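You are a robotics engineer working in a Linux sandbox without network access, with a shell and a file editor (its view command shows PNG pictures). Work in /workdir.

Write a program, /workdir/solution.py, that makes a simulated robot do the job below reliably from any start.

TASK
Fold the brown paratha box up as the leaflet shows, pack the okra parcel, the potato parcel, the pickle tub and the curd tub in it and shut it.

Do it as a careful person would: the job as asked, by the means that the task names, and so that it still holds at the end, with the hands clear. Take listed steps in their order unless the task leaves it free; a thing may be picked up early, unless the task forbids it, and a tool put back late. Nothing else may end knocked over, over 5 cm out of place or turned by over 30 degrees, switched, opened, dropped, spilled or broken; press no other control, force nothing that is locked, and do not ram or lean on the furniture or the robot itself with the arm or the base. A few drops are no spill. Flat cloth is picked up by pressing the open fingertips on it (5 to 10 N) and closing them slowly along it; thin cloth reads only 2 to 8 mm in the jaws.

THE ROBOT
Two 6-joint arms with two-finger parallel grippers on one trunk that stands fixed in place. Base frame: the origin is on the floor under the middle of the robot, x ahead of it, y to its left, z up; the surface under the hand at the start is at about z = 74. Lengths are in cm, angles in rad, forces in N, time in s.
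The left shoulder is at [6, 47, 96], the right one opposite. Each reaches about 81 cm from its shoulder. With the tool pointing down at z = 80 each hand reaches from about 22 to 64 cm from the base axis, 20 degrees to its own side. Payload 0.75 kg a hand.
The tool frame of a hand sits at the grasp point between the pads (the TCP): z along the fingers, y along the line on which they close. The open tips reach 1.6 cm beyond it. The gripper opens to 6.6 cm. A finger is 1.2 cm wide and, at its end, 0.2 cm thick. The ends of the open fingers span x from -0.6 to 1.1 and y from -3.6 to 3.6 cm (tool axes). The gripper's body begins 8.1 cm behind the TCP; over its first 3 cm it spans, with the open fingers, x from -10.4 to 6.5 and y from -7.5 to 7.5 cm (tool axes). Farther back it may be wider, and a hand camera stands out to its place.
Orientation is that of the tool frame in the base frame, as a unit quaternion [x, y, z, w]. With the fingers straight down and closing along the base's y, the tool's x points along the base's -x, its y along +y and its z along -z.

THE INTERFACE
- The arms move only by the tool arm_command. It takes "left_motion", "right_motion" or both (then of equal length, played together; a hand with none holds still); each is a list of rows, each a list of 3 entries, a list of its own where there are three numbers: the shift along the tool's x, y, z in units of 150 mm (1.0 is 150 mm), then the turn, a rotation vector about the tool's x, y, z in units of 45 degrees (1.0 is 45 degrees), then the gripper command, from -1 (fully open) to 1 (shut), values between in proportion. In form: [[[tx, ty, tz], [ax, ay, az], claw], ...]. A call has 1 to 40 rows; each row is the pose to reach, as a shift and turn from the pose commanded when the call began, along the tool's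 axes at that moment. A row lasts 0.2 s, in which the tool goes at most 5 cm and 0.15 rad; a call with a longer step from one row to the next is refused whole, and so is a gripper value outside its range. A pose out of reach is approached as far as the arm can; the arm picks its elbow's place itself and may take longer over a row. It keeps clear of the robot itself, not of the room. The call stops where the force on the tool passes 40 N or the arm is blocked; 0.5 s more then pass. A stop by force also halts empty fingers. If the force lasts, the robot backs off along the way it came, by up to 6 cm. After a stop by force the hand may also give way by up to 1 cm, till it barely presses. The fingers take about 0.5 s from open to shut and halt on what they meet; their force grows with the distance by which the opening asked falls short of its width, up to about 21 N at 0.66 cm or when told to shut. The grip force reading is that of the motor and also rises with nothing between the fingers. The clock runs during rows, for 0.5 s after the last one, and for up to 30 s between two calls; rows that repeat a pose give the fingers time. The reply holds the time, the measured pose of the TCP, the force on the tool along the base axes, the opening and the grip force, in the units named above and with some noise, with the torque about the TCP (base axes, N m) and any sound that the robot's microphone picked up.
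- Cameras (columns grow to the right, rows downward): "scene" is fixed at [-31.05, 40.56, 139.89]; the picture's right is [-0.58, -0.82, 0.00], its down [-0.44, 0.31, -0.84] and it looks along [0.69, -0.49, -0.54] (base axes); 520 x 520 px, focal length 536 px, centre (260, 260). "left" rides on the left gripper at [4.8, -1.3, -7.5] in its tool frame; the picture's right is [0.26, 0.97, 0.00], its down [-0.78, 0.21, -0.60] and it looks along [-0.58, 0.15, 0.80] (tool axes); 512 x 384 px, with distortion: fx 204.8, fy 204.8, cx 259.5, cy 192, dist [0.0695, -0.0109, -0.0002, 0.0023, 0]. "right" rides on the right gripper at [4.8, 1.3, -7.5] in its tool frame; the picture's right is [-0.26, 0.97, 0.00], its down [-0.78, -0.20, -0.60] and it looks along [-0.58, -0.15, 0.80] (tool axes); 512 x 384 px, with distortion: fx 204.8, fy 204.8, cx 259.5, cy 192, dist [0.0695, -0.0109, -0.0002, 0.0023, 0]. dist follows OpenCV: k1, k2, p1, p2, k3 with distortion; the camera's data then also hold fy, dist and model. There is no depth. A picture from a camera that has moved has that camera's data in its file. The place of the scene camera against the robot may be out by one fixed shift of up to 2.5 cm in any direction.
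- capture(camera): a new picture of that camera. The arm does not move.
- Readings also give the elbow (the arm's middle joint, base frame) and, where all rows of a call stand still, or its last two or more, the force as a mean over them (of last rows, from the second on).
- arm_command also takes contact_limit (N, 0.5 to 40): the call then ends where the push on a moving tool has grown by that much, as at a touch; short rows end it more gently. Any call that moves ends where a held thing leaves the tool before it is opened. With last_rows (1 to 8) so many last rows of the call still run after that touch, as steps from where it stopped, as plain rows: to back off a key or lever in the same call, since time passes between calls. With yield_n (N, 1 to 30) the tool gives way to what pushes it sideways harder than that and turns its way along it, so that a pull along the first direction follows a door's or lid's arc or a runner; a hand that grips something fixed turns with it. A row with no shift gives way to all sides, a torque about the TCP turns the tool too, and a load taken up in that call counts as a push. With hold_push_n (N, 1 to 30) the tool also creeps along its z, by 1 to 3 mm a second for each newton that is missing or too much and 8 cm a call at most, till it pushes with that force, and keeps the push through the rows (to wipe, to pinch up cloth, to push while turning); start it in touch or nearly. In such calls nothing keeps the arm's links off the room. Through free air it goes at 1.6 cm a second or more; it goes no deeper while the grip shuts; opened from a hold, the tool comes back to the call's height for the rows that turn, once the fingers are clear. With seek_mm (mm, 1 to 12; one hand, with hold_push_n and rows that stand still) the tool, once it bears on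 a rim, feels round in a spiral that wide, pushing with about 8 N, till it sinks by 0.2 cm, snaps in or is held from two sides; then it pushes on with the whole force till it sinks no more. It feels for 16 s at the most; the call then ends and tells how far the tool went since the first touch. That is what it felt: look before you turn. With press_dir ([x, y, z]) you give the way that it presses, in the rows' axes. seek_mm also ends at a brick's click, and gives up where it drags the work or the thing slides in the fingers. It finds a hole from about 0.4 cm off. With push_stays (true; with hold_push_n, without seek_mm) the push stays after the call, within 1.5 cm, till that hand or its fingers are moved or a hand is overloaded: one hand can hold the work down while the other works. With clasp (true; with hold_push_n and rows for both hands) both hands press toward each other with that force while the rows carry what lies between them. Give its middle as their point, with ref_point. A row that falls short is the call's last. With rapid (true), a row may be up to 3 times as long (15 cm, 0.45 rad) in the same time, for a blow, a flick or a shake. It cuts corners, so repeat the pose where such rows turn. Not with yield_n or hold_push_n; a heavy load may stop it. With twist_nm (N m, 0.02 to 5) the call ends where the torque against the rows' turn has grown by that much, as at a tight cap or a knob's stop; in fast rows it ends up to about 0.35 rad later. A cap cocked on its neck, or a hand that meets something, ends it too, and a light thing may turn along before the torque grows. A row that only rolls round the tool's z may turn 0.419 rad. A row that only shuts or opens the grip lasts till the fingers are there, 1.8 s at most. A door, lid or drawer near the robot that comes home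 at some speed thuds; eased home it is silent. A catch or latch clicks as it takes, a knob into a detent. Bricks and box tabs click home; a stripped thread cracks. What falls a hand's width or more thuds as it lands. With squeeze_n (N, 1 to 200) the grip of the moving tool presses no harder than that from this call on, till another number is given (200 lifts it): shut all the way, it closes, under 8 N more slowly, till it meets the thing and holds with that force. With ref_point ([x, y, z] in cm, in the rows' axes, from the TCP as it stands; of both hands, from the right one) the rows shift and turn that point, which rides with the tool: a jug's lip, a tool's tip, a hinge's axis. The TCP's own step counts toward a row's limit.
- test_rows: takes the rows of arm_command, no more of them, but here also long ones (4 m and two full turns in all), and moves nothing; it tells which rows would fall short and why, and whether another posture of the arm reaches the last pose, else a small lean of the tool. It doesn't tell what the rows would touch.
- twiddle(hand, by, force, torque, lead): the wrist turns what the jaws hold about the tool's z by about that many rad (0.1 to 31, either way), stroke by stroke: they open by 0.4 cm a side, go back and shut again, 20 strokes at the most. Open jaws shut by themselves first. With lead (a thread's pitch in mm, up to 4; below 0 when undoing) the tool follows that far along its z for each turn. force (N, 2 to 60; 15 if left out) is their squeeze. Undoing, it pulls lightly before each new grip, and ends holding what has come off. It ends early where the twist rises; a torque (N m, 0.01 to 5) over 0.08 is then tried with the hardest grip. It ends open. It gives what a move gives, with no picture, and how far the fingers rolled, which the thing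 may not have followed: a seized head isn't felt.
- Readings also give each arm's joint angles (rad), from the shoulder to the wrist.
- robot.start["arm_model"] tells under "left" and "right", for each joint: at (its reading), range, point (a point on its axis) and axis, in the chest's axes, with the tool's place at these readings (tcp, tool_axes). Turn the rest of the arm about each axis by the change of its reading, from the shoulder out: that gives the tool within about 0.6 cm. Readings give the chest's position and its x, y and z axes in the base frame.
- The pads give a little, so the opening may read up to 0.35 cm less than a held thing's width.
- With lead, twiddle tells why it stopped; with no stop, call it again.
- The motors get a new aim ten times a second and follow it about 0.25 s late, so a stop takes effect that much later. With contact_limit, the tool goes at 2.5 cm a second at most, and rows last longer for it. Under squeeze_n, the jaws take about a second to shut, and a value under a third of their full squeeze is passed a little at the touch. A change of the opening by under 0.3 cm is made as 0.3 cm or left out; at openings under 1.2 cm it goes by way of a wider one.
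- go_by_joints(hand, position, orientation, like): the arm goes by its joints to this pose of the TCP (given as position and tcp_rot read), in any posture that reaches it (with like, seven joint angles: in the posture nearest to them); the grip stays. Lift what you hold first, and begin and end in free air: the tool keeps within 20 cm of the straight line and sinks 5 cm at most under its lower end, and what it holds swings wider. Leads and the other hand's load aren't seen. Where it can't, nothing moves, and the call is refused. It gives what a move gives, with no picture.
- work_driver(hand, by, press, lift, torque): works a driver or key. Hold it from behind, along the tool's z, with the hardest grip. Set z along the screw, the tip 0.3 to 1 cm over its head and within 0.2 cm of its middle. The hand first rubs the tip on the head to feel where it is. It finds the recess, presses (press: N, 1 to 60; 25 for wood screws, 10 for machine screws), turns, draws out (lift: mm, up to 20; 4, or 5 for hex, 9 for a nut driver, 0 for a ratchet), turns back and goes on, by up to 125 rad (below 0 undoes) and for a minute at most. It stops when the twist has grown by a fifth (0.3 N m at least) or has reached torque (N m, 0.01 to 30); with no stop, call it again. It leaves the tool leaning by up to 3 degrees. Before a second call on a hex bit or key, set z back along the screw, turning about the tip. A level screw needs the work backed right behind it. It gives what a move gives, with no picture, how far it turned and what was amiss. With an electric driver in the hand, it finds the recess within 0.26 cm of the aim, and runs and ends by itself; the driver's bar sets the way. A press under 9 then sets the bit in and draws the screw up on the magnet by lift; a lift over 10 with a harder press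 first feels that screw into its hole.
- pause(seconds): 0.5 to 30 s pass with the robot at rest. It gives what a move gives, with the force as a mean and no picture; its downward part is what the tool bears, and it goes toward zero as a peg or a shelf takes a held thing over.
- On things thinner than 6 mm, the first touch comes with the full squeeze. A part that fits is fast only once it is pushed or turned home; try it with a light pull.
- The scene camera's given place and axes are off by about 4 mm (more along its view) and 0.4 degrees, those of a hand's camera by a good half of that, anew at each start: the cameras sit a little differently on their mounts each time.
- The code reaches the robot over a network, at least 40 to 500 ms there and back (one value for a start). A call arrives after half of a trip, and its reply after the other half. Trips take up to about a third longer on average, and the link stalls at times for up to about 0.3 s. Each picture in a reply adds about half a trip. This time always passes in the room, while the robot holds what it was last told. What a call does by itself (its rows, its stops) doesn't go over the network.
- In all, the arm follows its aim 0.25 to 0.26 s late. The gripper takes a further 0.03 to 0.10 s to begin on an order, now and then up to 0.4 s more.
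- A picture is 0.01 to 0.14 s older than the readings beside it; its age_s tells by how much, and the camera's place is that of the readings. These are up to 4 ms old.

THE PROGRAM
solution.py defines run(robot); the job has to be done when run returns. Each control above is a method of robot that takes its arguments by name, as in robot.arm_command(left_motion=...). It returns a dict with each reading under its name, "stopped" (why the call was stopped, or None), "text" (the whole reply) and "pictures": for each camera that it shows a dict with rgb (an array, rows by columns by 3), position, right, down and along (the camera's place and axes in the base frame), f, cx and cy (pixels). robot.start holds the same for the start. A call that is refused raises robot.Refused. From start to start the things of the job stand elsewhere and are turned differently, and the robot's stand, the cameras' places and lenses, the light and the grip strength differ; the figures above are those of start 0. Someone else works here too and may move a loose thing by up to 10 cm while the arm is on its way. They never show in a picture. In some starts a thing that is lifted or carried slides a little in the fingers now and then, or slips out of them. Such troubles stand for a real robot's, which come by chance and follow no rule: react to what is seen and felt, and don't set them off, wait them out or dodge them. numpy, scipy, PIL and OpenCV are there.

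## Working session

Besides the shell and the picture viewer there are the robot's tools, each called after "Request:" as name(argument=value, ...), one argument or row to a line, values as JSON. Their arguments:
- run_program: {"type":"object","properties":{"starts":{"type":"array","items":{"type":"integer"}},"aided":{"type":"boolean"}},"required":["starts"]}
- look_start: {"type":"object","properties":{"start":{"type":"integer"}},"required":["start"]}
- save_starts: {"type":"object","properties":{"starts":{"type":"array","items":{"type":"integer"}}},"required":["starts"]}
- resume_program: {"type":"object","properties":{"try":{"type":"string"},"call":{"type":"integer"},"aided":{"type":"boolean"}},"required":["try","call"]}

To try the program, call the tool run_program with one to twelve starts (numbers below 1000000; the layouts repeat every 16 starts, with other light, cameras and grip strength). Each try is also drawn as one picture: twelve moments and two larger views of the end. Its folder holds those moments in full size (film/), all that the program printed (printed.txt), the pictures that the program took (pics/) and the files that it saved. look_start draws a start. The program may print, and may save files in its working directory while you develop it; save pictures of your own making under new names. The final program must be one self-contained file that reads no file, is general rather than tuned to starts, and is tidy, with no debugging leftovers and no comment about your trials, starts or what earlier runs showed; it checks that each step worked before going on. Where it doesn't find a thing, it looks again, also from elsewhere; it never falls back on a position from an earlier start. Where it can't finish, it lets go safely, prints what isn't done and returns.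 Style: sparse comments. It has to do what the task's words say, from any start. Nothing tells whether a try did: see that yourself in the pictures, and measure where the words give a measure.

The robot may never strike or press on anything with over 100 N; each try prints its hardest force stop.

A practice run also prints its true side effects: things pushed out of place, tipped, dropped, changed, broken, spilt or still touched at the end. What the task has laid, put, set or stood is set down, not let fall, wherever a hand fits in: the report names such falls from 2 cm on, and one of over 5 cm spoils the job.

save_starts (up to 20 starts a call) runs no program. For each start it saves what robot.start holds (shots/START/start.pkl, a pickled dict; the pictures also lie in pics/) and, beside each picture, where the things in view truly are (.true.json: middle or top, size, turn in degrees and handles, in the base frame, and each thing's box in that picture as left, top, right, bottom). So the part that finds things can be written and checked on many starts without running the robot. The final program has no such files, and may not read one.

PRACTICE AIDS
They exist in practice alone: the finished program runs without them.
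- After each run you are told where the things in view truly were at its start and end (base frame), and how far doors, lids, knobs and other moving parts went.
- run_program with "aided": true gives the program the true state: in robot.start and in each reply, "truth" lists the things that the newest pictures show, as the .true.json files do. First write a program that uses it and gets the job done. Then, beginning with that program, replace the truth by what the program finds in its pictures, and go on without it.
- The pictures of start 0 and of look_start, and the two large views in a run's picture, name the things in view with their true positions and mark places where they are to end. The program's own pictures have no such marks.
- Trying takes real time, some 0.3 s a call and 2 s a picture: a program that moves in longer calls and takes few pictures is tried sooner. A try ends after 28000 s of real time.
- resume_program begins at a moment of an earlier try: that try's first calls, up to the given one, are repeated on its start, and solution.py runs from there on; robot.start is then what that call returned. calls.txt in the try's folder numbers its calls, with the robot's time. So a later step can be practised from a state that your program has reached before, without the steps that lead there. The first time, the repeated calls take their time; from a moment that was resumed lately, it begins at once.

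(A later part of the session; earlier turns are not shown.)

```bash
cat /workdir/runs/069_start1/printed.txt | cut -c1-170
```

```text
fly right t2.4 [ 0.06  0.16 -0.09] [ 0.26 -0.3  -0.22] set() 3.01 None
 spoilt right t3.7 [-0.48 -0.28  0.69] [2.02 1.48 0.11] set() 3.01 None
 pinned right t4.7 [-0.1  -0.09  0.07] [ 0.33 -0.08 -0.27] set() 3.01 None
[]
 null right t5.9 [-0.07 -0.07  0.06] [ 0.14 -0.02 -0.32] set() 3.01 None
 down right t7.2 [-0.11 -0.21 -0.01] [-0.06 -0.2  -0.57] set() 3.01 None
fly right t10.1 [-0.29  0.31  0.  ] [-0.05  0.32  0.56] set() 3.01 None
 spoilt right t11.3 [-0.34 -0.27  1.08] [-1.15  1.85  0.04] set() 3.01 None
 pinned right t12.3 [0.14 0.04 0.31] [0.05 0.32 0.28] set() 3.01 None
[]
 null right t13.6 [0.14 0.05 0.28] [0.12 0.23 0.29] set() 3.01 None
 down right t14.8 [-0.1  -0.11 -0.02] [-0.08  0.13  0.1 ] set() 3.01 None
fly right t17.1 [-0.06 -0.06 -0.08] [-0.16  0.12 -0.  ] set() 3.01 None
 spoilt right t18.4 [-0.5  -0.64  0.64] [-2.61  1.13  0.25] set() 3.01 None
 pinned right t19.4 [-0.15  0.11  0.23] [-0.08 -0.27  0.34] set() 3.01 None
[]
 null right t20.6 [-0.17  0.1   0.19] [-0.02 -0.18  0.3 ] set() 3.01 None
 down right t21.9 [-0.3   0.09  0.1 ] [0.16 0.06 0.53] set() 3.01 None
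fly left t29.9 [ 0.16  0.05 -0.06] [-0.34 -0.03 -0.07] set() 3.01 None
 spoilt left t31.1 [-0.46 -0.51  0.6 ] [ 1.16  1.89 -0.17] set() 3.01 None
 pinned left t32.1 [0.01 0.12 0.47] [ 0.64 -0.55 -0.45] set() 3.01 None
[]
 null left t33.4 [0.   0.11 0.44] [ 0.6  -0.44 -0.45] set() 3.01 None
 down left t34.6 [-0.09  0.01  0.14] [ 0.17  0.08 -0.1 ] set() 3.01 None
fly left t37.8 [-0.29 -0.09 -0.05] [ 0.22 -0.1  -0.59] set() 3.01 None
 spoilt left t39.1 [-0.54 -0.63  1.  ] [-0.8   1.92 -0.94] set() 3.01 None
 pinned left t40.0 [-0.04 -0.34  0.19] [-0.4   0.08 -0.22] set() 3.01 None
[]
 null left t41.3 [-0.02 -0.26  0.12] [-0.12 -0.07 -0.37] set() 3.01 None
 down left t42.6 [-0.14 -0.14  0.  ] [-0.02 -0.05 -0.38] set() 3.01 None
fly left t48.9 [-0.08  0.1  -0.1 ] [0.2  0.15 0.  ] set() 3.01 None
 spoilt left t50.1 [-0.7  -0.2   0.56] [ 1.62 -2.03 -0.39] set() 3.01 None
 pinned left t51.0 [-0.11  0.06  0.54] [ 0.15 -0.55 -0.22] set() 3.01 None
[]
 null left t52.3 [-0.13  0.06  0.53] [ 0.12 -0.5  -0.31] set() 3.01 None
 down left t53.6 [-0.18 -0.05  0.02] [ 0.05 -0.13 -0.45] set() 3.01 None
```

```bash
cd /workdir/src; wc -l *.py *.sh | tail -60; cat go.sh mk.sh; cat kin.py rig.py
```

```text
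    16 b0.py
    26 b1.py
    15 b2.py
    13 c1.py
    15 cks.py
   158 dbg.py
     4 ed.py
   103 eyes.py
     8 f1.py
     9 f2.py
    28 f3.py
    29 f4.py
    28 f5.py
    23 f6.py
    23 folds.py
   111 items.py
    60 job.py
   170 kin.py
    21 lg.py
    38 lib.py
    14 main.py
   263 pack.py
    16 ph.py
    11 r1.py
   188 rig.py
    34 room.py
   302 see.py
   295 shop.py
    20 t1.py
    34 t10.py
    76 t11.py
     7 t12.py
     8 t13.py
     9 t14.py
     9 t15.py
    23 t16.py
    12 t2.py
    26 t3.py
    21 t4.py
    13 t5.py
    23 t6.py
    25 t7.py
    25 t8.py
    10 t9.py
   407 works.py
     5 go.sh
     2 mk.sh
  2776 total
#!/bin/bash
# go.sh [last step] [resume glob]
cd /workdir/src
printf 'def run(robot):\n    drive(robot, %s, "%s")\n' "${1:-99}" "$2" > /tmp/runner.py
./mk.sh $(ls kin.py rig.py see.py eyes.py room.py shop.py works.py items.py pack.py job.py -U 2>/dev/null) dbg.py /tmp/runner.py
#!/bin/bash
cd /workdir/src; cat "$@" > ../solution.py; python3 -m py_compile ../solution.py
import collections
import copy
import itertools
import math
import re

import cv2
import numpy as np
from scipy.ndimage import distance_transform_edt, map_coordinates
from scipy.optimize import least_squares
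from scipy.spatial.transform import Rotation

cv2.setNumThreads(1)

HANDS = ("left", "right")
UP = np.array([0.0, 0.0, 1.0])
TABLE = 74.0
TRUNK = 17.4
FULL_GAP = 6.6


def other(hand):
    return HANDS[hand == "left"]


def vec(*v):
    return np.array(v, float)


def unit(v):
    v = np.asarray(v, float)
    return v / np.linalg.norm(v)


def rot(v):
    return cv2.Rodrigues(np.asarray(v, float).reshape(3, 1))[0]


def rotvec(R):
    return Rotation.from_matrix(R).as_rotvec()


def rot_about(k, a):
    i, j = (k + 1) % 3, (k + 2) % 3
    R, c, s = np.zeros(np.shape(a) + (3, 3)), np.cos(a), np.sin(a)
    R[..., i, i], R[..., j, j], R[..., j, i], R[..., i, j], R[..., k, k] = c, c, s, -s, 1
    return R


def rot_y(a):
    return rot_about(1, a)


def rot_z(a):
    return rot_about(2, a)


def polar(degrees):
    return vec(math.cos(math.radians(degrees)), math.sin(math.radians(degrees)))


def wrap(a):
    return (a + math.pi) % (2 * math.pi) - math.pi


def axes(z, y):
    """Tool orientation with the fingers along z, closing as nearly as possible along y."""
    z = unit(z)
    y = unit(np.asarray(y, float) - z * np.dot(y, z))
    return np.column_stack([np.cross(y, z), y, z])


DOWN = axes(-UP, (0, 1, 0))


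class Arm:
    """Kinematics of one arm; `error` holds joint offsets, base turn and shift, camera turn and shift."""

    USED = [0, 1, 3, 4, 5, 6]
    STIFFNESS = np.array([7000.0, 24000.0, 20000.0, 12000.0, 16000.0, 3000.0])
    BODY = np.array([(x, y, z) for x, y in ((-10.4, 0), (6.5, 0), (2.5, 7.5), (2.5, -7.5), (-2.5, 7.5), (-2.5, -7.5))
                     for z in (-8.1, -12)])

    def __init__(self, hand, start):
        model = start["arm_model"][hand]
        points = np.array(model["point"])
        self.sign = -1.0 if hand == "left" else 1.0
        self.shoulder = points[1] + np.round(start["chest position"], 1)
        self.upper = np.linalg.norm(points[3] - points[1])
        self.fore = np.linalg.norm(points[5] - points[3])
        self.hand = np.linalg.norm(np.array(model["tcp"]) - points[5])
        elbow = points[3] - points[1]
        heading = self.sign * model["at"][0]
        reach = elbow[0] * math.cos(heading) + elbow[1] * math.sin(heading)
        self.crank = math.atan2(reach, elbow[2]) - model["at"][1]
        self.range = np.array(model["range"])[self.USED]
        self.error = np.zeros(18)

    def forward(self, q):
        turn = rot_z(self.sign * q[0])
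        elbow = self.shoulder + turn @ rot_y(q[1] + self.crank)[:, 2] * self.upper
        fore = turn @ rot_y(q[1] + q[2])
        R = fore @ rot_z(self.sign * q[3]) @ rot_y(q[4]) @ rot_z(self.sign * q[5])
        return elbow + fore[:, 2] * self.fore + R[:, 2] * self.hand, R

    def inverse(self, p, R, near=None):
        """Joint angles with the elbow up, and the reach that is left over."""
        d = p - R[..., 2] * self.hand - self.shoulder
        heading, slope = np.arctan2(d[..., 1], d[..., 0]), np.arctan2(np.hypot(d[..., 0], d[..., 1]), d[..., 2])
        spare = self.upper + self.fore - np.linalg.norm(d, axis=-1)
        far = self.upper + self.fore - np.maximum(spare, 0.15)
        inner = [np.arccos(np.clip((a * a + far * far - b * b) / (2 * a * far), -1, 1))
                 for a, b in ((self.upper, self.fore), (self.fore, self.upper))]
        lift, fore = slope - inner[0] - self.crank, slope + inner[1]
        W = (rot_z(heading) @ rot_y(fore)).swapaxes(-1, -2) @ R
        roll, spin = np.arctan2(W[..., 1, 2], W[..., 0, 2]), np.arctan2(W[..., 2, 1], -W[..., 2, 0])
        bend = np.arccos(np.clip(W[..., 2, 2], -1, 1))
        q = np.stack([self.sign * heading, lift, fore - lift, self.sign * roll, bend, self.sign * spin], -1)
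        if near is not None:
            flipped = np.r_[q[:3], q[3] + math.pi, -bend, q[5] + math.pi]
            q = min((near + wrap(o - near) for o in (q, flipped)), key=lambda o: np.abs(o - near).sum())
        return q, spare

    def give(self, q, force, at):
        """How far the soft joints must be driven past q to push with this force at a point of the tool."""
        p, R = self.forward(q)
        moved = [self.forward(q + d) for d in 1e-5 * np.eye(6)]
        return np.array([force @ (p1 - p + (R1 - R) @ at) for p1, R1 in moved]) / 1e-5 / self.STIFFNESS

    def droop(self, q):
        """How far the joints must be driven past q to bear the weight of the arm, and to overcome their friction."""
        fore = rot_y(q[1] + q[2])
        hand = fore @ rot_z(self.sign * q[3]) @ rot_y(q[4]) * self.hand
        out = vec(self.upper * math.sin(q[1] + self.crank), self.fore * fore[0, 2], hand[0, 2])
        weight = vec(0, -out @ (0.24, 0.5, 0.15), -out @ (0, 0.18, 0.15), 0, 0.27 * hand[2, 0], 0)
        return weight / 1e3, vec(3.2, max(0.72 * abs(weight[1]) - 1.8, 5), 6.2, 2.8, 2.8, 2.3) / 1e3

    def true_pose(self, q, error=None):
        e = self.error if error is None else error
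        p, R = self.forward(q + e[:6])
        base = rot(e[6:9])
        return self.shoulder + base @ (p - self.shoulder) + e[9:12], base @ R

    def joints_for(self, p, R, near=None):
        e = self.error
        base = rot(e[6:9])
        q, spare = self.inverse(self.shoulder + (p - e[9:12] - self.shoulder) @ base, base.T @ R,
                                None if near is None else near + e[:6])
        return q - e[:6], spare

    def off_trunk(self, p, R):
        return p[..., 0] + (R[..., 0, :] @ self.BODY.T).min(-1) - TRUNK - 0.8

    def slack(self, p, R):
        """By about how many cm a pose is clear of the limits of the arm; takes arrays of poses too."""
        q, spare = self.joints_for(p, R)
        limits = 14 * np.minimum(q - self.range[:, 0], self.range[:, 1] - q).min(-1) - 0.2
        wrist = 12 * np.minimum(q[..., 4] - 0.3, 2.0 - np.abs(q[..., 3]))
        return np.minimum.reduce([spare - 0.3, limits, wrist, self.off_trunk(p, R)])

    def corrected(self, q, p, R, error=None):
        """The true place of a frame on the gripper that reads as (p, R) at joint angles q."""
        p0, R0 = self.forward(q)
        p1, R1 = self.true_pose(q, error)
        return p1 + R1 @ R0.T @ (p - p0), R1 @ R0.T @ R

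    def camera(self, q, p, R, error=None):
        e = self.error if error is None else error
        p, R = self.corrected(q, p, R, e)
        return p + R @ e[15:18], R @ rot(e[12:15])


class Trouble(Exception):
    """A step of the job did not work."""


class Rig:
    """Moves the hands along paths given as true poses in the base frame."""

    LEVER = np.array([45.0, 45.0, 35.0, 15.0, 25.0, 8.0])

    def __init__(self, robot):
        self.robot = robot
        self.reading, self.clicks, self.adrift = robot.start, 0, set(HANDS)
        self.arms = {hand: Arm(hand, robot.start) for hand in HANDS}
        self.opening = {hand: self.gap(hand) for hand in HANDS}
        self.aim, self.target, self.lead, self.load, self.sag = {}, {}, {}, {}, {}
        for hand in HANDS:
            self.give_up(hand)
            p, R = self.aim[hand]
            if np.linalg.norm(rotvec(R.T @ DOWN)) < 0.05:
                self.aim[hand] = p + 0.7 * UP, DOWN

    def give_up(self, hand):
        """The robot has dropped its aim and holds the hand where it is."""
        self.aim[hand], self.target[hand] = self.read_pose(hand), self.joints(hand)
        self.lead[hand] = -self.arms[hand].droop(self.target[hand])[0]
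        self.load[hand], self.sag[hand] = np.zeros((2, 6))

    def joints(self, hand):
        return np.array(self.reading[hand + "_joint angles"])[Arm.USED]

    def read_pose(self, hand):
        return np.array(self.reading[hand + "_position"]), self.arms[hand].forward(self.joints(hand))[1]

    def pose(self, hand):
        return self.arms[hand].corrected(self.joints(hand), *self.read_pose(hand))

    def goal(self, hand):
        return self.arms[hand].true_pose(self.target[hand])

    def gap(self, hand):
        return self.reading[hand + "_finger_gap"]

    def squeeze(self, hand):
        return self.reading[hand + "_finger_force"]

    def force(self, hand):
        return np.array(self.reading[hand + "_ft_force"])

    def look(self, camera):
        picture = dict(self.robot.capture(camera=camera)["pictures"][camera])
        picture["camera"] = camera
        if camera in HANDS:
            picture["joints"], picture["gap"] = self.joints(camera), self.gap(camera)
        return picture

    def last(self, hand, rows):
        return rows[-1] if rows else (self.target[hand], self.opening[hand], self.load[hand])

    def rows(self, hand, ways, step=3.5, turn=0.09, push=None, at=(0.4, 0, 1.55), after=()):
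        """Joint angles, openings and loads, row by row, through (position, orientation[, opening]) waypoints."""
        arm, (q, gap, load), out = self.arms[hand], self.last(hand, after), list(after)
        p, R = arm.true_pose(q)
        for number, way in enumerate(ways):
            p1, R1 = np.asarray(way[0], float), way[1]
            gap1 = way[2] if len(way) > 2 else gap
            w = rotvec(R.T @ R1)
            n = max(1, math.ceil(max(np.linalg.norm(p1 - p) / step, np.linalg.norm(w) / turn) - 1e-6))
            for k in range(1, n + 1):
                q = arm.joints_for(p + (p1 - p) * k / n, R @ rot(w * k / n), q)[0]
                wanted = np.zeros(6) if push is None else arm.give(q, push, np.asarray(at, float))
                load = load + (wanted - load) / (1 if number else n - k + 1)
                out.append((q, gap + (gap1 - gap) * k / n, load))
            p, R, gap = p1, R1, gap1
        return out

    def play(self, hand, rows, carrying=False, **options):
        """Sends rows, led a little to make up for the joints' friction; tells if they all ran."""
        arm = self.arms[hand]
        while rows:
            (p0, R0), motion, passed = self.aim[hand], [], []
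            p, R = p0, R0
            for number, (q, gap, load) in enumerate(rows):
                weight, friction = arm.droop(q)
                lead = np.clip(self.lead[hand] + 6 * (q - self.target[hand]), -friction, friction)
                p1, R1 = arm.forward(q + weight + load + lead + self.sag[hand])
                w = rotvec(R.T @ R1)
                n = 1 + int(max(np.linalg.norm(p1 - p) / 4.9, np.linalg.norm(w) / 0.145))
                if len(motion) + n > 40:
                    break
                claw = 1.0 if gap <= 0 else float(np.clip((3.3 - gap) / 3.39, -1, 1))
                for s in np.arange(1, n + 1) / n:
                    motion.append([(R0.T @ (p + s * (p1 - p) - p0) / 15).tolist(),
                                   (rotvec(R0.T @ R @ rot(s * w)) * 4 / math.pi).tolist(), claw])
                    passed.append(number + 1)
                p, R = self.aim[hand] = p1, R1
                self.target[hand], self.opening[hand], self.load[hand], self.lead[hand] = q, gap, load, lead
            self.reading = self.robot.arm_command(**{hand + "_motion": motion}, **options)
            self.clicks += "".join(re.findall(r"heard:.*", self.reading["text"])).count("click")
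            stop = re.search(r"stopped in row (\d+)(.*held thing left)?", self.reading["text"])
            if stop or hand + " hand out of reach" in self.reading["text"]:
                self.adrift = set(HANDS)
            if stop and self.load[other(hand)].any():
                self.aim[other(hand)] = self.read_pose(other(hand))
            if stop:
                rows = rows[passed[min(int(stop[1]), len(passed)) - 1] - 1:]
                self.opening[hand] = rows[0][1]
            if stop and stop[2] and not carrying:
                self.aim[hand] = self.read_pose(hand)
            elif self.reading["stopped"] or hand + " hand out of reach" in self.reading["text"]:
                self.give_up(hand)
                return False
            else:
                rows = rows[passed[-1]:]
        return True

    def move(self, hand, *ways, step=3.5, turn=0.09, push=None, at=(0.4, 0, 1.55), **options):
        return self.play(hand, self.rows(hand, ways, step, turn, push, at), **options)

    def grip(self, hand, gap, **options):
        return self.play(hand, [(self.target[hand], gap, self.load[hand])] * 3, **options)

    def go(self, hand, *ways, within=0.15, **options):
        """A move through free air that works off what friction and sag leave between the hand and its target."""
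        if not self.move(hand, *ways, **options):
            return False
        sag = self.sag[hand]
        for attempt in range(5):
            p, R = self.pose(hand)
            off = np.linalg.norm(p - ways[-1][0]) + 8 * np.linalg.norm(rotvec(R.T @ ways[-1][1]))
            if attempt == 4 and off > 0.9:
                self.sag[hand] = sag
            if attempt == 4 or off < 2 * within:
                break
            lack = self.target[hand] - self.joints(hand)
            lack = np.clip(lack, -0.03, 0.03) * (np.abs(lack) > 0.4 * within / self.LEVER)
            full = 0.85 * np.sign(lack) * self.arms[hand].droop(self.target[hand])[1]
            led = self.lead[hand] * full >= 0.8 * full ** 2
            self.lead[hand] = np.where(led, self.lead[hand], full)
            self.sag[hand] = np.clip(self.sag[hand] + led * lack, -0.035, 0.035)
            if not self.play(hand, [(self.target[hand], self.opening[hand], self.load[hand])]):
                return False
        return True

    def joint_rows(self, hand, p, R, gap, after=()):
        """A way through free air by the joints, which keeps the wrist from winding up; never lower than its ends."""
        arm, q0, rows = self.arms[hand], self.last(hand, after)[0], list(after)
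        q1 = arm.joints_for(np.asarray(p, float), R)[0]
        poses = [arm.forward(q0 + s * (q1 - q0)) for s in np.linspace(0, 1, 21)]
        n = math.ceil(20 * max(max(np.linalg.norm(b[0] - a[0]) / 4.2, np.linalg.norm(rotvec(a[1].T @ b[1])) / 0.12)
                               for a, b in zip(poses, poses[1:])) + 1e-6)
        low = min(poses[0][0][2], poses[-1][0][2])
        near = min(arm.off_trunk(*poses[0]), arm.off_trunk(*poses[-1]), 1)
        for k in range(1, n + 1):
            q = q0 + k / n * (q1 - q0)
            p, R = arm.forward(q)
            aside = np.maximum(vec(near - arm.off_trunk(p, R), 0, low - p[2]), 0)
            rows.append((arm.inverse(p + aside, R, q)[0], gap, np.zeros(6)))
        return rows

    def fly(self, hand, p, R, gap=FULL_GAP, over=0.0, **options):
        """Rises to the height `over`, travels and comes down again."""
        p0, R0 = self.goal(hand)
        self.sag[hand] = 0.6 * self.sag[hand]
        rows = self.rows(hand, [(vec(*p0[:2], over), R0)] if p0[2] < over - 0.5 else [])
        rows = self.joint_rows(hand, vec(*p[:2], max(over, p[2])), R, gap, rows)
        arrived = self.play(hand, self.rows(hand, [(p, R)] if p[2] < over else [], after=rows), **options)
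        if arrived and hand in self.adrift:
            self.pin(hand)
        return arrived

    def pin(self, hand):
        """Rows count from the robot's own aim, which a stop shifts; this sets it outright."""
        self.sag[hand] = np.zeros(6)
        q = self.target[hand] + self.arms[hand].droop(self.target[hand])[0] + self.lead[hand]
        p, R = self.arms[hand].forward(q)
        try:
            self.reading = self.robot.go_by_joints(hand=hand, position=p.tolist(), orientation=Rotation.from_matrix(R).as_quat().tolist(),
                                                   like=np.insert(q, 2, 0).tolist())
        except self.robot.Refused:
            return
        self.aim[hand] = p, R
        self.adrift.remove(hand)

    def park(self, hand, over=0.0):
        place = vec(30, 38 if hand == "left" else -52, 102)
        return np.linalg.norm(self.goal(hand)[0] - place) < 2 or self.fly(hand, place, DOWN, over=over)
```

```bash
cd /workdir/src; cat see.py eyes.py room.py
```

```text
def box_panels():
    """name: (parent, point on the hinge, direction in which it lies flat, outline), in the axes of the box floor."""
    def both(*half):
        return list(half) + [(-x, y) for x, y in half[::-1]]

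    panels = {
        "floor": (None, (0, 0), (0, 0), both((9.6, -9.95), (9.6, 9.95))),
        "front wall": ("floor", (0, 9.95), (0, 1), both((9.55, 9.95), (9.55, 15.15))),
        "wall top": ("front wall", (0, 15.15), (0, 1), both((9.24, 15.15), (9.24, 15.6))),
        "inner wall": ("wall top", (0, 15.6), (0, 1), both((9.24, 15.6), (9.24, 20.69))),
        "back wall": ("floor", (0, -9.95), (0, -1), both((9.55, -15.23), (9.55, -9.95))),
        "lid": ("back wall", (0, -15.23), (0, -1), both((9.24, -34.45), (9.24, -15.23))),
        "lid flap": ("lid", (0, -34.45), (0, -1), both((7.7, -38.94), (9.0, -34.45))),
    }
    for s, side in ((1, "left"), (-1, "right")):
        def mirrored(*points):
            return [(s * x, y) for x, y in points][::s]

        panels[side + " side"] = ("floor", (9.6 * s, 0), (s, 0), mirrored((9.6, -9.7), (14.79, -9.7), (14.79, 9.7), (9.6, 9.7)))
        panels[side + " front ear"] = (side + " side", (0, 9.7), (0, 1),
                                       mirrored((9.8, 9.7), (14.79, 9.7), (14.79, 13.5), (13.67, 15.71), (9.8, 15.71)))
        panels[side + " back ear"] = (side + " side", (0, -9.7), (0, -1),
                                      mirrored((9.8, -15.45), (13.67, -15.45), (14.79, -13.5), (14.79, -9.7), (9.8, -9.7)))
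        panels[side + " lid wing"] = ("lid", (9.24 * s, 0), (s, 0), mirrored(
            (9.24, -34.04), (13.76, -32.22), (13.76, -20.6), (12.16, -17.66), (10.56, -16.04), (9.24, -15.65)))
    return panels


class Card:
    """The box as hinged panels. Its state is x, y, lift, two tilts and the heading, then each hinge's angle."""

    PANELS = box_panels()
    NAMES = list(PANELS)

    def __init__(self):
        self.state, self.locked = np.zeros(5 + len(self.NAMES)), []
        self.hinges = [(self.NAMES.index(parent), vec(*point, 0), np.cross(vec(*out, 0), UP))
                       for parent, point, out, _ in self.PANELS.values() if parent]
        self.outlines = [np.array([(x, y, 0.0) for x, y in panel[3]]) for panel in self.PANELS.values()]
        self.bounds = np.zeros((len(self.NAMES), 6, 3))
        edges, faces = [], []
        for k, corners in enumerate(self.outlines):
            for j, (a, b) in enumerate(zip(corners, np.roll(corners, -1, 0))):
                along, length = unit(b - a), np.linalg.norm(b - a)
                self.bounds[k, j] = along[1], -along[0], along[0] * a[1] - along[1] * a[0]
                hinged = [i for i, (parent, point, axis) in enumerate(self.hinges, 1) if k in (i, parent)
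                          and np.linalg.norm(np.cross(a - point, axis)) + np.linalg.norm(np.cross(b - point, axis)) < 0.05]
                if hinged in ([], [k]):
                    edges += [(k, bool(hinged), *(a + s * along), *along) for s in np.arange(0.3, length - 0.2, 0.5)]
            grid = np.mgrid[-15:15:1.0, -39:21:1.0, 1:2].reshape(3, -1).T + (0.5, 0.3, 0)
            faces += [(k, x, y, 0) for x, y, _ in grid[(grid @ self.bounds[k, :len(corners)].T < -0.4).all(1)]]
        edges += [(0, 0, s * x, 9.51, 0, 1, 0, 0) for s in (1, -1) for x in np.arange(4, 7, 0.5)]
        edges, faces = np.array(edges), np.array(faces)
        tabs = (edges[:, 3] > 20.68) & (np.abs(np.abs(edges[:, 2]) - 5.35) < 1.75)
        edges[tabs, 3] += 0.2
        self.edge_panel, self.creased, self.edge, self.tangent = edges[:, 0].astype(int), edges[:, 1] > 0, edges[:, 2:5], edges[:, 5:]
        self.face_panel, self.face = faces[:, 0].astype(int), faces[:, 1:]

    def index(self, name):
        return 5 + self.NAMES.index(name)

    def __getitem__(self, name):
        return math.degrees(self.state[self.index(name)])

    def __setitem__(self, name, angle):
        self.state[self.index(name)] = math.radians(angle)

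    @property
    def centre(self):
        return vec(*self.state[:2], TABLE)

    @property
    def heading(self):
        return wrap(self.state[5])

    def at(self, x, y, z=0.0):
        return self.centre + self.towards(x, y, z)

    def towards(self, x, y, z=0.0):
        return rot_z(self.heading) @ vec(x, y, z)

    @property
    def place(self):
        return vec(*self.state[:2], self.heading)

    def posed(self, place=None, angles=()):
        """A copy of the box at another place (x, y, heading) or with other angles."""
        other = copy.copy(self)
        other.state = self.state.copy()
        other.state[[0, 1, 5]] = self.place if place is None else place
        for name in angles:
            other[name] = angles[name]
        return other

    def rim(self):
        return self.placed(self.edge_panel[::4], self.edge[::4])

    def frames(self, state=None):
        state = self.state if state is None else state
        R, t = [rot((state[3], state[4], 0)) @ rot_z(state[5])], [state[:3] + (0, 0, TABLE + 0.1)]
        for (parent, point, axis), angle in zip(self.hinges, state[6:]):
            R.append(R[parent] @ rot(axis * angle))
            t.append(t[parent] + (R[parent] - R[-1]) @ point)
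        return np.array(R), np.array(t)

    def placed(self, panel, points, state=None):
        R, t = self.frames(state)
        return np.einsum("...ij,...j->...i", R[panel], points) + t[panel]

    def hidden(self, points, eye, state):
        R, t = self.frames(state)
        a, b = np.einsum("kij,ki->kj", R, eye - t)[:, None], (points - t[:, None]) @ R
        hit = a + (b - a) * (a[..., 2:] / (a[..., 2:] - b[..., 2:] + 1e-12))
        hit[..., 2] = 1
        inside = (hit @ self.bounds.transpose(0, 2, 1) <= 1e-9).all(2)
        return (inside & (a[..., 2] * b[..., 2] < 0) & (np.abs(b[..., 2]) > 0.12)).any(0)

    def outline_in(self, view, state, least=0.5):
        """The edge points in view, with those of creases bent by `least`: which they are, their pixels and normals,
        and the pixels that each stands for."""
        points = self.placed(self.edge_panel, self.edge, state)
        pixels = view.project(points)
        along = view.project(self.placed(self.edge_panel, self.edge + 0.5 * self.tangent, state)) - pixels
        length = np.linalg.norm(along, axis=1) + 1e-9
        seen = (view.sample(view.clear, pixels) > 0.5) & (points[:, 0] > TRUNK + 0.5)
        seen &= ~(self.creased & (np.abs(state[5 + self.edge_panel]) < least))
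        seen[seen] = ~self.hidden(points[seen], view.p, state)
        return np.flatnonzero(seen), pixels[seen], along[seen, ::-1] * (1, -1) / length[seen, None], length[seen]

    def score(self, view, state):
        """How well a state explains the picture: edges where it has them, and card where its faces are."""
        which, pixels, normals, length = self.outline_in(view, state, 0.17)
        edge = view.edge_profile(pixels, normals, vec(-1.2, 0, 1.2)).max(1)
        edge = edge ** 2 / (edge ** 2 + 0.04 ** 2)
        bent = np.where(self.creased[which], np.clip(3 * np.abs(state[5 + self.edge_panel[which]]) - 0.5, 0, 1), 1)
        crowd = np.zeros(np.add(view.clear.shape, 2) // 2, np.float32)
        np.add.at(crowd, tuple(np.round(pixels[:, ::-1].T / 2).astype(int)), length * bent)
        length = length / np.maximum(view.sample(cv2.GaussianBlur(crowd, (7, 7), 1.2), pixels / 2) / np.maximum(length, 6) / 0.11, 1)
        gain = bent * (edge - np.where(self.creased[which], 0.34, 0.4))
        return gain @ length + 4 * np.minimum(view.card_at(self.placed(self.face_panel, self.face, state)), 0).sum()

    def matches(self, view, state, window):
        """The picture's edges near those of the box: the points, where they are seen, the normals and the weights."""
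        which, pixels, normals, _ = self.outline_in(view, state)
        offsets = np.linspace(-window, window, int(4 * window) + 1)
        profile = view.edge_profile(pixels, normals, offsets)
        best = (profile / (1 + (offsets / window) ** 2)).argmax(1)
        strength = profile[np.arange(len(best)), best]
        found = (strength > 0.03) & (best > 0) & (best < len(offsets) - 1)
        return which, pixels + offsets[best, None] * normals, normals, found * np.minimum(strength / 0.08, 1)

    def misfit(self, view, state, which, goal, normals):
        return ((view.project(self.placed(self.edge_panel[which], self.edge[which], state)) - goal) * normals).sum(1)

    def refine(self, views, state, spread, windows, first=None):
        """Draws the edges onto those of the pictures; `spread` tells how far each part of the state may be off `first`.
        Also gives the points found in the last picture, and their share."""
        free, first = np.flatnonzero(spread), state if first is None else first
        for window in windows:
            matches = [self.matches(view, state, window) for view in views]
            error, *moved = [np.concatenate([self.misfit(view, state + d, *match[:3]) for view, match in zip(views, matches)])
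                             for d in [0, *1e-4 * np.eye(len(state))[free]]]
            slopes, scale = (moved - error).T / 1e-4, max(0.7, window / 4)
            prior, step = (4 * scale / spread[free]) ** 2, np.zeros(len(free))
            for k in range(6):
                weight = np.concatenate([match[3] for match in matches]) / (1 + ((error + slopes @ step) / scale / (1 + 2 / 2 ** k)) ** 2)
                step = -np.linalg.solve(slopes.T * weight @ slopes + np.diag(prior), slopes.T * weight @ error + prior * (state - first)[free])
            state = state.copy()
            state[free] += step
        *points, weight = matches[-1]
        good = (np.abs(self.misfit(views[-1], state, *points)) < 1.2) & (weight > 0)
        return state, [part[good] for part in points], good.sum() / max(len(good), 1)

    def search(self, views, state, turn, reach):
        """The place where the card's outline, cast on the table, covers most of the brown in the pictures."""
        cell, half = 0.5, 90
        size = half + int(reach / cell)
        grid = np.mgrid[-size:size + 1, -size:size + 1, 0:1].reshape(3, -1).T * cell + (state[0], state[1], TABLE)
        brown = sum(view.card_at(grid) for view in views).reshape(2 * size + 1, -1)
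        best, eye = (-np.inf, state), views[0].p
        for angle in np.radians(np.arange(-turn, turn + 1, 2.5)):
            trial = state + angle * np.eye(len(state))[5]
            shadow = np.zeros((2 * half + 1,) * 2, np.float32)
            for k, corners in enumerate(self.outlines):
                rays = self.placed(k, corners, trial) - eye
                cast = eye + rays * ((TABLE - eye[2]) / np.minimum(rays[:, 2:], -3))
                cv2.fillConvexPoly(shadow, np.round((cast[:, 1::-1] - state[1::-1]) / cell + half).astype(np.int32), 1.0)
            _, top, _, (j, i) = cv2.minMaxLoc(cv2.matchTemplate(brown.astype(np.float32), shadow, cv2.TM_CCORR))
            if top > best[0]:
                trial[:2] += (vec(i, j) + half - size) * cell
                best = top, trial
        return best[1]

    def merit(self, views, state):
        """The score of a state, less what it costs to differ from what was expected."""
        doubt = 35 * np.minimum(np.abs(state - self.state)[6:], 0.4).sum() + 4 * min(np.linalg.norm((state - self.state)[:2]), 4)
        return sum(self.score(view, state) for view in views) - doubt

    def scan(self, views, state, name, low, high):
        trials = np.tile(state, (len(range(low, high + 1, 4)) + 1, 1))
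        trials[1:, self.index(name)] = np.radians(range(low, high + 1, 4))
        return max(trials, key=lambda trial: self.merit(views, trial))

    def track(self, views, unsure):
        """Updates the state from pictures; `unsure` gives the range of each hinge that has been worked on.
        Returns the share of the edges in the last picture that were found."""
        spread = np.r_[3, 3, 0, 0, 0, 0.2, np.full(len(self.hinges), 0.03)]
        spread[[self.index(name) for name in self.locked]] = 0
        spread[[self.index(name) for name in unsure]] = 0.12
        results = []
        for windows in ((7, 5), (20, 14, 9, 5), None):
            if not windows and max(result[:2] for result in results)[1] > 0.93:
                break
            state = self.state if windows else self.search(views[-1:], self.state, 30, 13)
            state = self.refine(views, state, spread * (np.arange(len(spread)) < 6), windows or (14, 9, 5))[0]
            if any(np.abs(state - result[3]).max() < 0.1 for result in results):
                continue
            start = state
            for _ in range(2 if unsure else 1):
                for name, (low, high) in unsure.items():
                    state = self.scan(views, state, name, low, high)
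                first = np.where(np.abs(state - self.state) < 0.2, self.state, state)
                state, _, share = self.refine(views, state, spread, (7, 4, 3, 2), first)
            results.append((self.merit(views, state), share, state, start))
        state = max(results, key=lambda result: result[0])[2]
        self.state, _, share = self.refine(views[-1:], state, spread * (np.arange(len(spread)) < 6) / 10, (3, 2))
        return share


class View:
    """A picture of a hand's camera, rid of its distortion, with the camera's true place."""

    FINGERS = ([(194, 166), (200, 180), (160, 383), (0, 383), (0, 246)], [(328, 132), (511, 138), (511, 383), (462, 383), (328, 150)])

    def __init__(self, picture, arm, tints):
        self.arm, self.joints = arm, picture["joints"]
        u, _, vt = np.linalg.svd(np.column_stack([picture["right"], picture["down"], picture["along"]]))
        self.read = np.array(picture["position"], float), u @ vt
        self.place()
        self.focal, self.middle = vec(picture["f"], picture["fy"]), vec(picture["cx"], picture["cy"])
        K = np.array([[self.focal[0], 0, self.middle[0]], [0, self.focal[1], self.middle[1]], [0, 0, 1]])
        raw = np.asarray(picture["rgb"], np.uint8)
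        maps = cv2.initUndistortRectifyMap(K, np.array(picture["dist"], float), None, K, raw.shape[1::-1], cv2.CV_32FC1)
        self.rgb = cv2.remap(raw, *maps, cv2.INTER_CUBIC, borderMode=cv2.BORDER_REPLICATE)
        clear = np.ones(raw.shape[:2], np.uint8)
        for finger in np.array(self.FINGERS):
            cv2.fillPoly(clear, [finger if picture["camera"] == "right" else finger * (-1, 1) + (516, 0)], 0)
        clear = self.open = cv2.remap(cv2.erode(clear, np.ones((21, 21))), *maps, cv2.INTER_NEAREST)

        logs = np.log(cv2.GaussianBlur(self.rgb.astype(np.float32), (0, 0), 0.8) + 4)
        light, red, yellow = logs.mean(2), logs[..., 0] - logs[..., 1], logs[..., 1] - logs[..., 2]
        lit = (clear > 0) & (light > 3.7)
        tints += np.histogram2d(red[lit], yellow[lit], 100, [(-0.3, 0.7)] * 2)[0]
        counts = cv2.GaussianBlur(tints, (0, 0), 2)
        tint = np.add(np.unravel_index((counts[25:, 22:] * counts[:-25, :-22]).argmax(), (75, 78)), (25.5, 22.5)) / 100 - 0.3
        red, yellow = red - float(tint[0]), yellow - float(tint[1])
        warmth = red + yellow
        card = (warmth > -0.2) & (warmth < 0.55) & (np.abs(red - 0.7 * yellow) < 0.14)
        light -= np.median(light[card & lit]) if (card & lit).sum() > 2000 else np.median(light[lit]) + 0.15
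        dark = cv2.morphologyEx(np.uint8(light < -1.0), cv2.MORPH_OPEN, np.ones((7, 7)))
        self.clear = np.int8(cv2.erode(clear, np.ones((5, 5)), borderValue=0) > cv2.dilate(dark, np.ones((11, 11))))
        self.evidence = np.where(card, self.clear, -self.clear)
        off = np.hypot(*(cv2.GaussianBlur(c, (0, 0), 1) for c in (red + 0.25, yellow + 0.22)))
        self.bare = self.clear * (off < 0.06) * (light < 0.4)

        near = cv2.dilate(cv2.medianBlur(np.uint8(card), 3), np.ones((5, 5))) * np.float32(self.clear)
        slopes = [[cv2.Sobel(c, cv2.CV_32F, *d, scale=0.125) for d in ((1, 0), (0, 1))] for c in (light, 1.2 * warmth)]
        self.tensor = [cv2.GaussianBlur(sum(s[i] * s[j] for s in slopes), (0, 0), 0.9) * near for i, j in ((0, 0), (0, 1), (1, 1))]
        self.colours = light, red, yellow

    def slim(self):
        """Keeps only what the map of the table is made of."""
        self.rgb = self.tensor = self.colours = None

    def place(self, error=None):
        self.p, self.R = self.arm.camera(self.joints, *self.read, error)

    def project(self, points):
        q = (points - self.p) @ self.R
        return np.where(q[..., 2:] > 1, q[..., :2] / np.maximum(q[..., 2:], 1) * self.focal + self.middle, -1e3)

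    def cast(self, pixels, height):
        """Where the rays through these pixels meet a level plane."""
        flat = (np.asarray(pixels, float) - self.middle) / self.focal
        rays = np.concatenate([flat, np.ones_like(flat[..., :1])], -1) @ self.R.T
        return self.p + rays * (height - self.p[2]) / np.minimum(rays[..., 2:], -1e-3)

    @staticmethod
    def sample(image, pixels):
        return map_coordinates(image, [pixels[..., 1], pixels[..., 0]], np.float32, order=1)

    def card_at(self, points):
        """1 where card is seen, -1 where something else is, and 0 where the robot is in the way."""
        return self.sample(self.evidence, self.project(points)) * (points[..., 0] > TRUNK + 0.5)

    def edge_profile(self, pixels, normals, offsets):
        along = pixels[:, None] + offsets[:, None] * normals[:, None]
        xx, xy, yy = (self.sample(image, along) for image in self.tensor)
        x, y = normals[:, :1], normals[:, 1:]
        return np.sqrt(np.maximum(x * x * xx + 2 * x * y * xy + y * y * yy, 0))


class Eyes:
    """Keeps track of the box with the hand cameras, and learns from the flat blank where the hands truly are."""

    SPREAD = np.repeat([0.08, 0.08, 0.01, 0.7, 0.005, 0.3], 3)

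    def __init__(self, rig):
        self.rig, self.card = rig, Card()
        self.tints = {hand: np.zeros((100, 100)) for hand in HANDS}

    def view(self, hand):
        return View(self.rig.look(hand), self.rig.arms[hand], self.tints[hand])

    @staticmethod
    def facing(p, target, roll):
        """The orientation at p that has the target in the clear part of the picture."""
        return axes(target - p, rot_z(math.radians(roll))[:, 1]) @ rot_y(0.2)

    def find_blank(self):
        views = [self.view(hand) for hand in HANDS[::-1]]
        self.card.state[:2] = 38, -20
        self.card.state = self.card.search(views, self.card.state, 70, 35)

    def stations(self, hand, count, variant):
        """Poses from which to look at the blank, as unlike each other as may be, in a short tour."""
        rig, target = self.rig, self.card.at(0, -4 if hand == "right" else 6)
        options = []
        for x, y, z, roll in itertools.product((27, 34, 41), range(-21, 43, 7), (91, 101), range(-90, 91, 45)):
            p = vec(x, target[1] + y, z)
            R = self.facing(p, target, roll)
            q = rig.arms[hand].joints_for(p, R)[0]
            if rig.arms[hand].slack(p, R) > 0.5 and abs(q[3]) < 1.4 and R[2, 2] < -0.62:
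                options.append((p, R, q * (2, 2, 2, 1, 1, 0.6)))
        if len(options) < count:
            raise Trouble("the %s hand cannot get a good look at the blank" % hand)
        joints = np.array([q for _, _, q in options])
        chosen = [np.linalg.norm(joints - joints.mean(0), axis=1).argsort()[4 * variant]]
        while len(chosen) < count:
            chosen.append(np.linalg.norm(joints[:, None] - joints[chosen], axis=2).min(1).argmax())
        tour = [chosen.pop(0)]
        while chosen:
            tour.append(chosen.pop(np.linalg.norm(joints[chosen] - joints[tour[-1]], axis=1).argmin()))
        return [options[k][:2] for k in tour]

    def sighting(self, view):
        """The blank's edge points in a picture whose camera may be off by some degrees."""
        card = self.card
        spread = np.r_[3, 3, 2, 0.1, 0.1, 0.1, np.zeros(len(card.hinges))]
        fits = [card.refine([view], state, spread, (24, 18, 12, 8, 5, 3, 2, 2))
                for state in (card.state, card.search([view], card.state, 30, 13))]
        state, points, share = max(fits, key=lambda fit: card.score(view, fit[0]))
        return (view, *points) if share > 0.7 and len(points[0]) > 80 else None

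    def adjust(self, sightings):
        """Fits the arms' errors and the blank's place to the sightings; tells if they agree."""
        card, arms = self.card, list(self.rig.arms.values())
        spread = np.r_[self.SPREAD, self.SPREAD, 20, 20, 1]

        def state(x):
            return card.state + x[36:] @ np.eye(len(card.state))[[0, 1, 5]]

        def misfit(x):
            points, parts = card.placed(card.edge_panel, card.edge, state(x)), [x / spread]
            for view, which, goal, normals in sightings:
                view.place(x[:36].reshape(2, 18)[arms.index(view.arm)])
                parts.append(((view.project(points[which]) - goal) * normals).sum(1) * 10 / math.sqrt(len(which)))
            return parts

        fit = least_squares(lambda x: np.concatenate(misfit(x)), np.r_[arms[0].error, arms[1].error, 0, 0, 0],
                            x_scale=np.minimum(spread, 1), max_nfev=15, ftol=1e-4)
        self.misfits = [np.linalg.norm(part) for part in misfit(fit.x)]
        agree = self.misfits[0] < 7.5 and max(self.misfits) < 12
        if agree:
            arms[0].error, arms[1].error, card.state = fit.x[:18], fit.x[18:36], state(fit.x)
        return agree

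    def calibrate(self):
        """Has each hand look at the blank from all round; begins anew if the blank was moved meanwhile."""
        rig = self.rig
        for attempt in range(3):
            for arm in rig.arms.values():
                arm.error = np.zeros(18)
            self.find_blank()
            sightings, views = [], []
            for hand, other in (HANDS[::-1], HANDS):
                rig.park(other)
                seen = 0
                for p, R in self.stations(hand, 9, attempt):
                    rig.fly(hand, p, R)
                    views.append(self.view(hand))
                    sighting = self.sighting(views[-1])
                    views[-1].slim()
                    if sighting and self.adjust(sightings + [sighting]):
                        sightings.append(sighting)
                        seen += 1
                if seen < 7:
                    break
            else:
                for view in views:
                    view.place()
                return views
        raise Trouble("the hand cameras did not see the blank well enough")


class Room:
    """A map of the table: its near edge, and how far each place is from what stands on it."""

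    CELLS = np.mgrid[0:101, -100:61, TABLE:TABLE + 1].transpose(1, 2, 3, 0)[:, :, 0]
    HAND = np.vstack([Arm.BODY, [(0.4, 3.5, 1.6), (0.4, -3.5, 1.6), (0.4, 5, -3), (0.4, -5, -3)]])

    def __init__(self, views, card):
        seen, bare, brown = (sum(view.sample(getattr(view, kind), view.project(self.CELLS)) > 0.5 for view in views)
                             for kind in ("clear", "bare", "evidence"))
        table = bare > 0.3 * seen
        under = card.hidden((self.CELLS - UP).reshape(-1, 3), card.at(0, 0, 1e4), card.state).reshape(seen.shape)
        free = table | ((cv2.dilate(np.uint8(under), np.ones((5, 5))) > 0) & (bare + brown > 0.5 * seen))
        self.edge = np.median(cv2.medianBlur(np.uint8(free), 3)[:, 30:130].argmax(0))
        free[:int(self.edge) + 3] = True
        free = cv2.morphologyEx(cv2.medianBlur(np.uint8(free), 3), cv2.MORPH_CLOSE, np.ones((3, 3)))
        free = cv2.morphologyEx(free, cv2.MORPH_OPEN, np.ones((5, 5))) > 0
        self.distance = np.where(free, distance_transform_edt(free) - 0.5, 0.5 - distance_transform_edt(~free))

    def clearance(self, points):
        """Takes things to rise from their outline no more steeply than the leaflet's stand."""
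        level = map_coordinates(self.distance, [points[..., 0], points[..., 1] + 100], order=1, mode="nearest")
        return (level + 0.73 * (points[..., 2] - TABLE)).min(-1)

    def hand_slack(self, arm, p, R):
        points = p[..., None, :] + self.HAND @ R.swapaxes(-1, -2)
        backed = np.where(points[..., 2] < TABLE + 0.6, points[..., 0] - self.edge - 1, np.inf).min(-1)
        inboard = 77 - np.abs(p[..., 1] - arm.hand * R[..., 1, 2])
        return np.minimum.reduce([arm.slack(p, R), self.clearance(points) - 0.5, backed, inboard])

    def box_slack(self, points):
        off_trunk = np.where(points[..., 2] > TABLE + 0.7, points[..., 0] - TRUNK - 1.2, np.inf).min(-1)
        return np.minimum.reduce([self.clearance(points) - 0.5, off_trunk, points[..., 0].mean(-1) - self.edge - 3.5])
```

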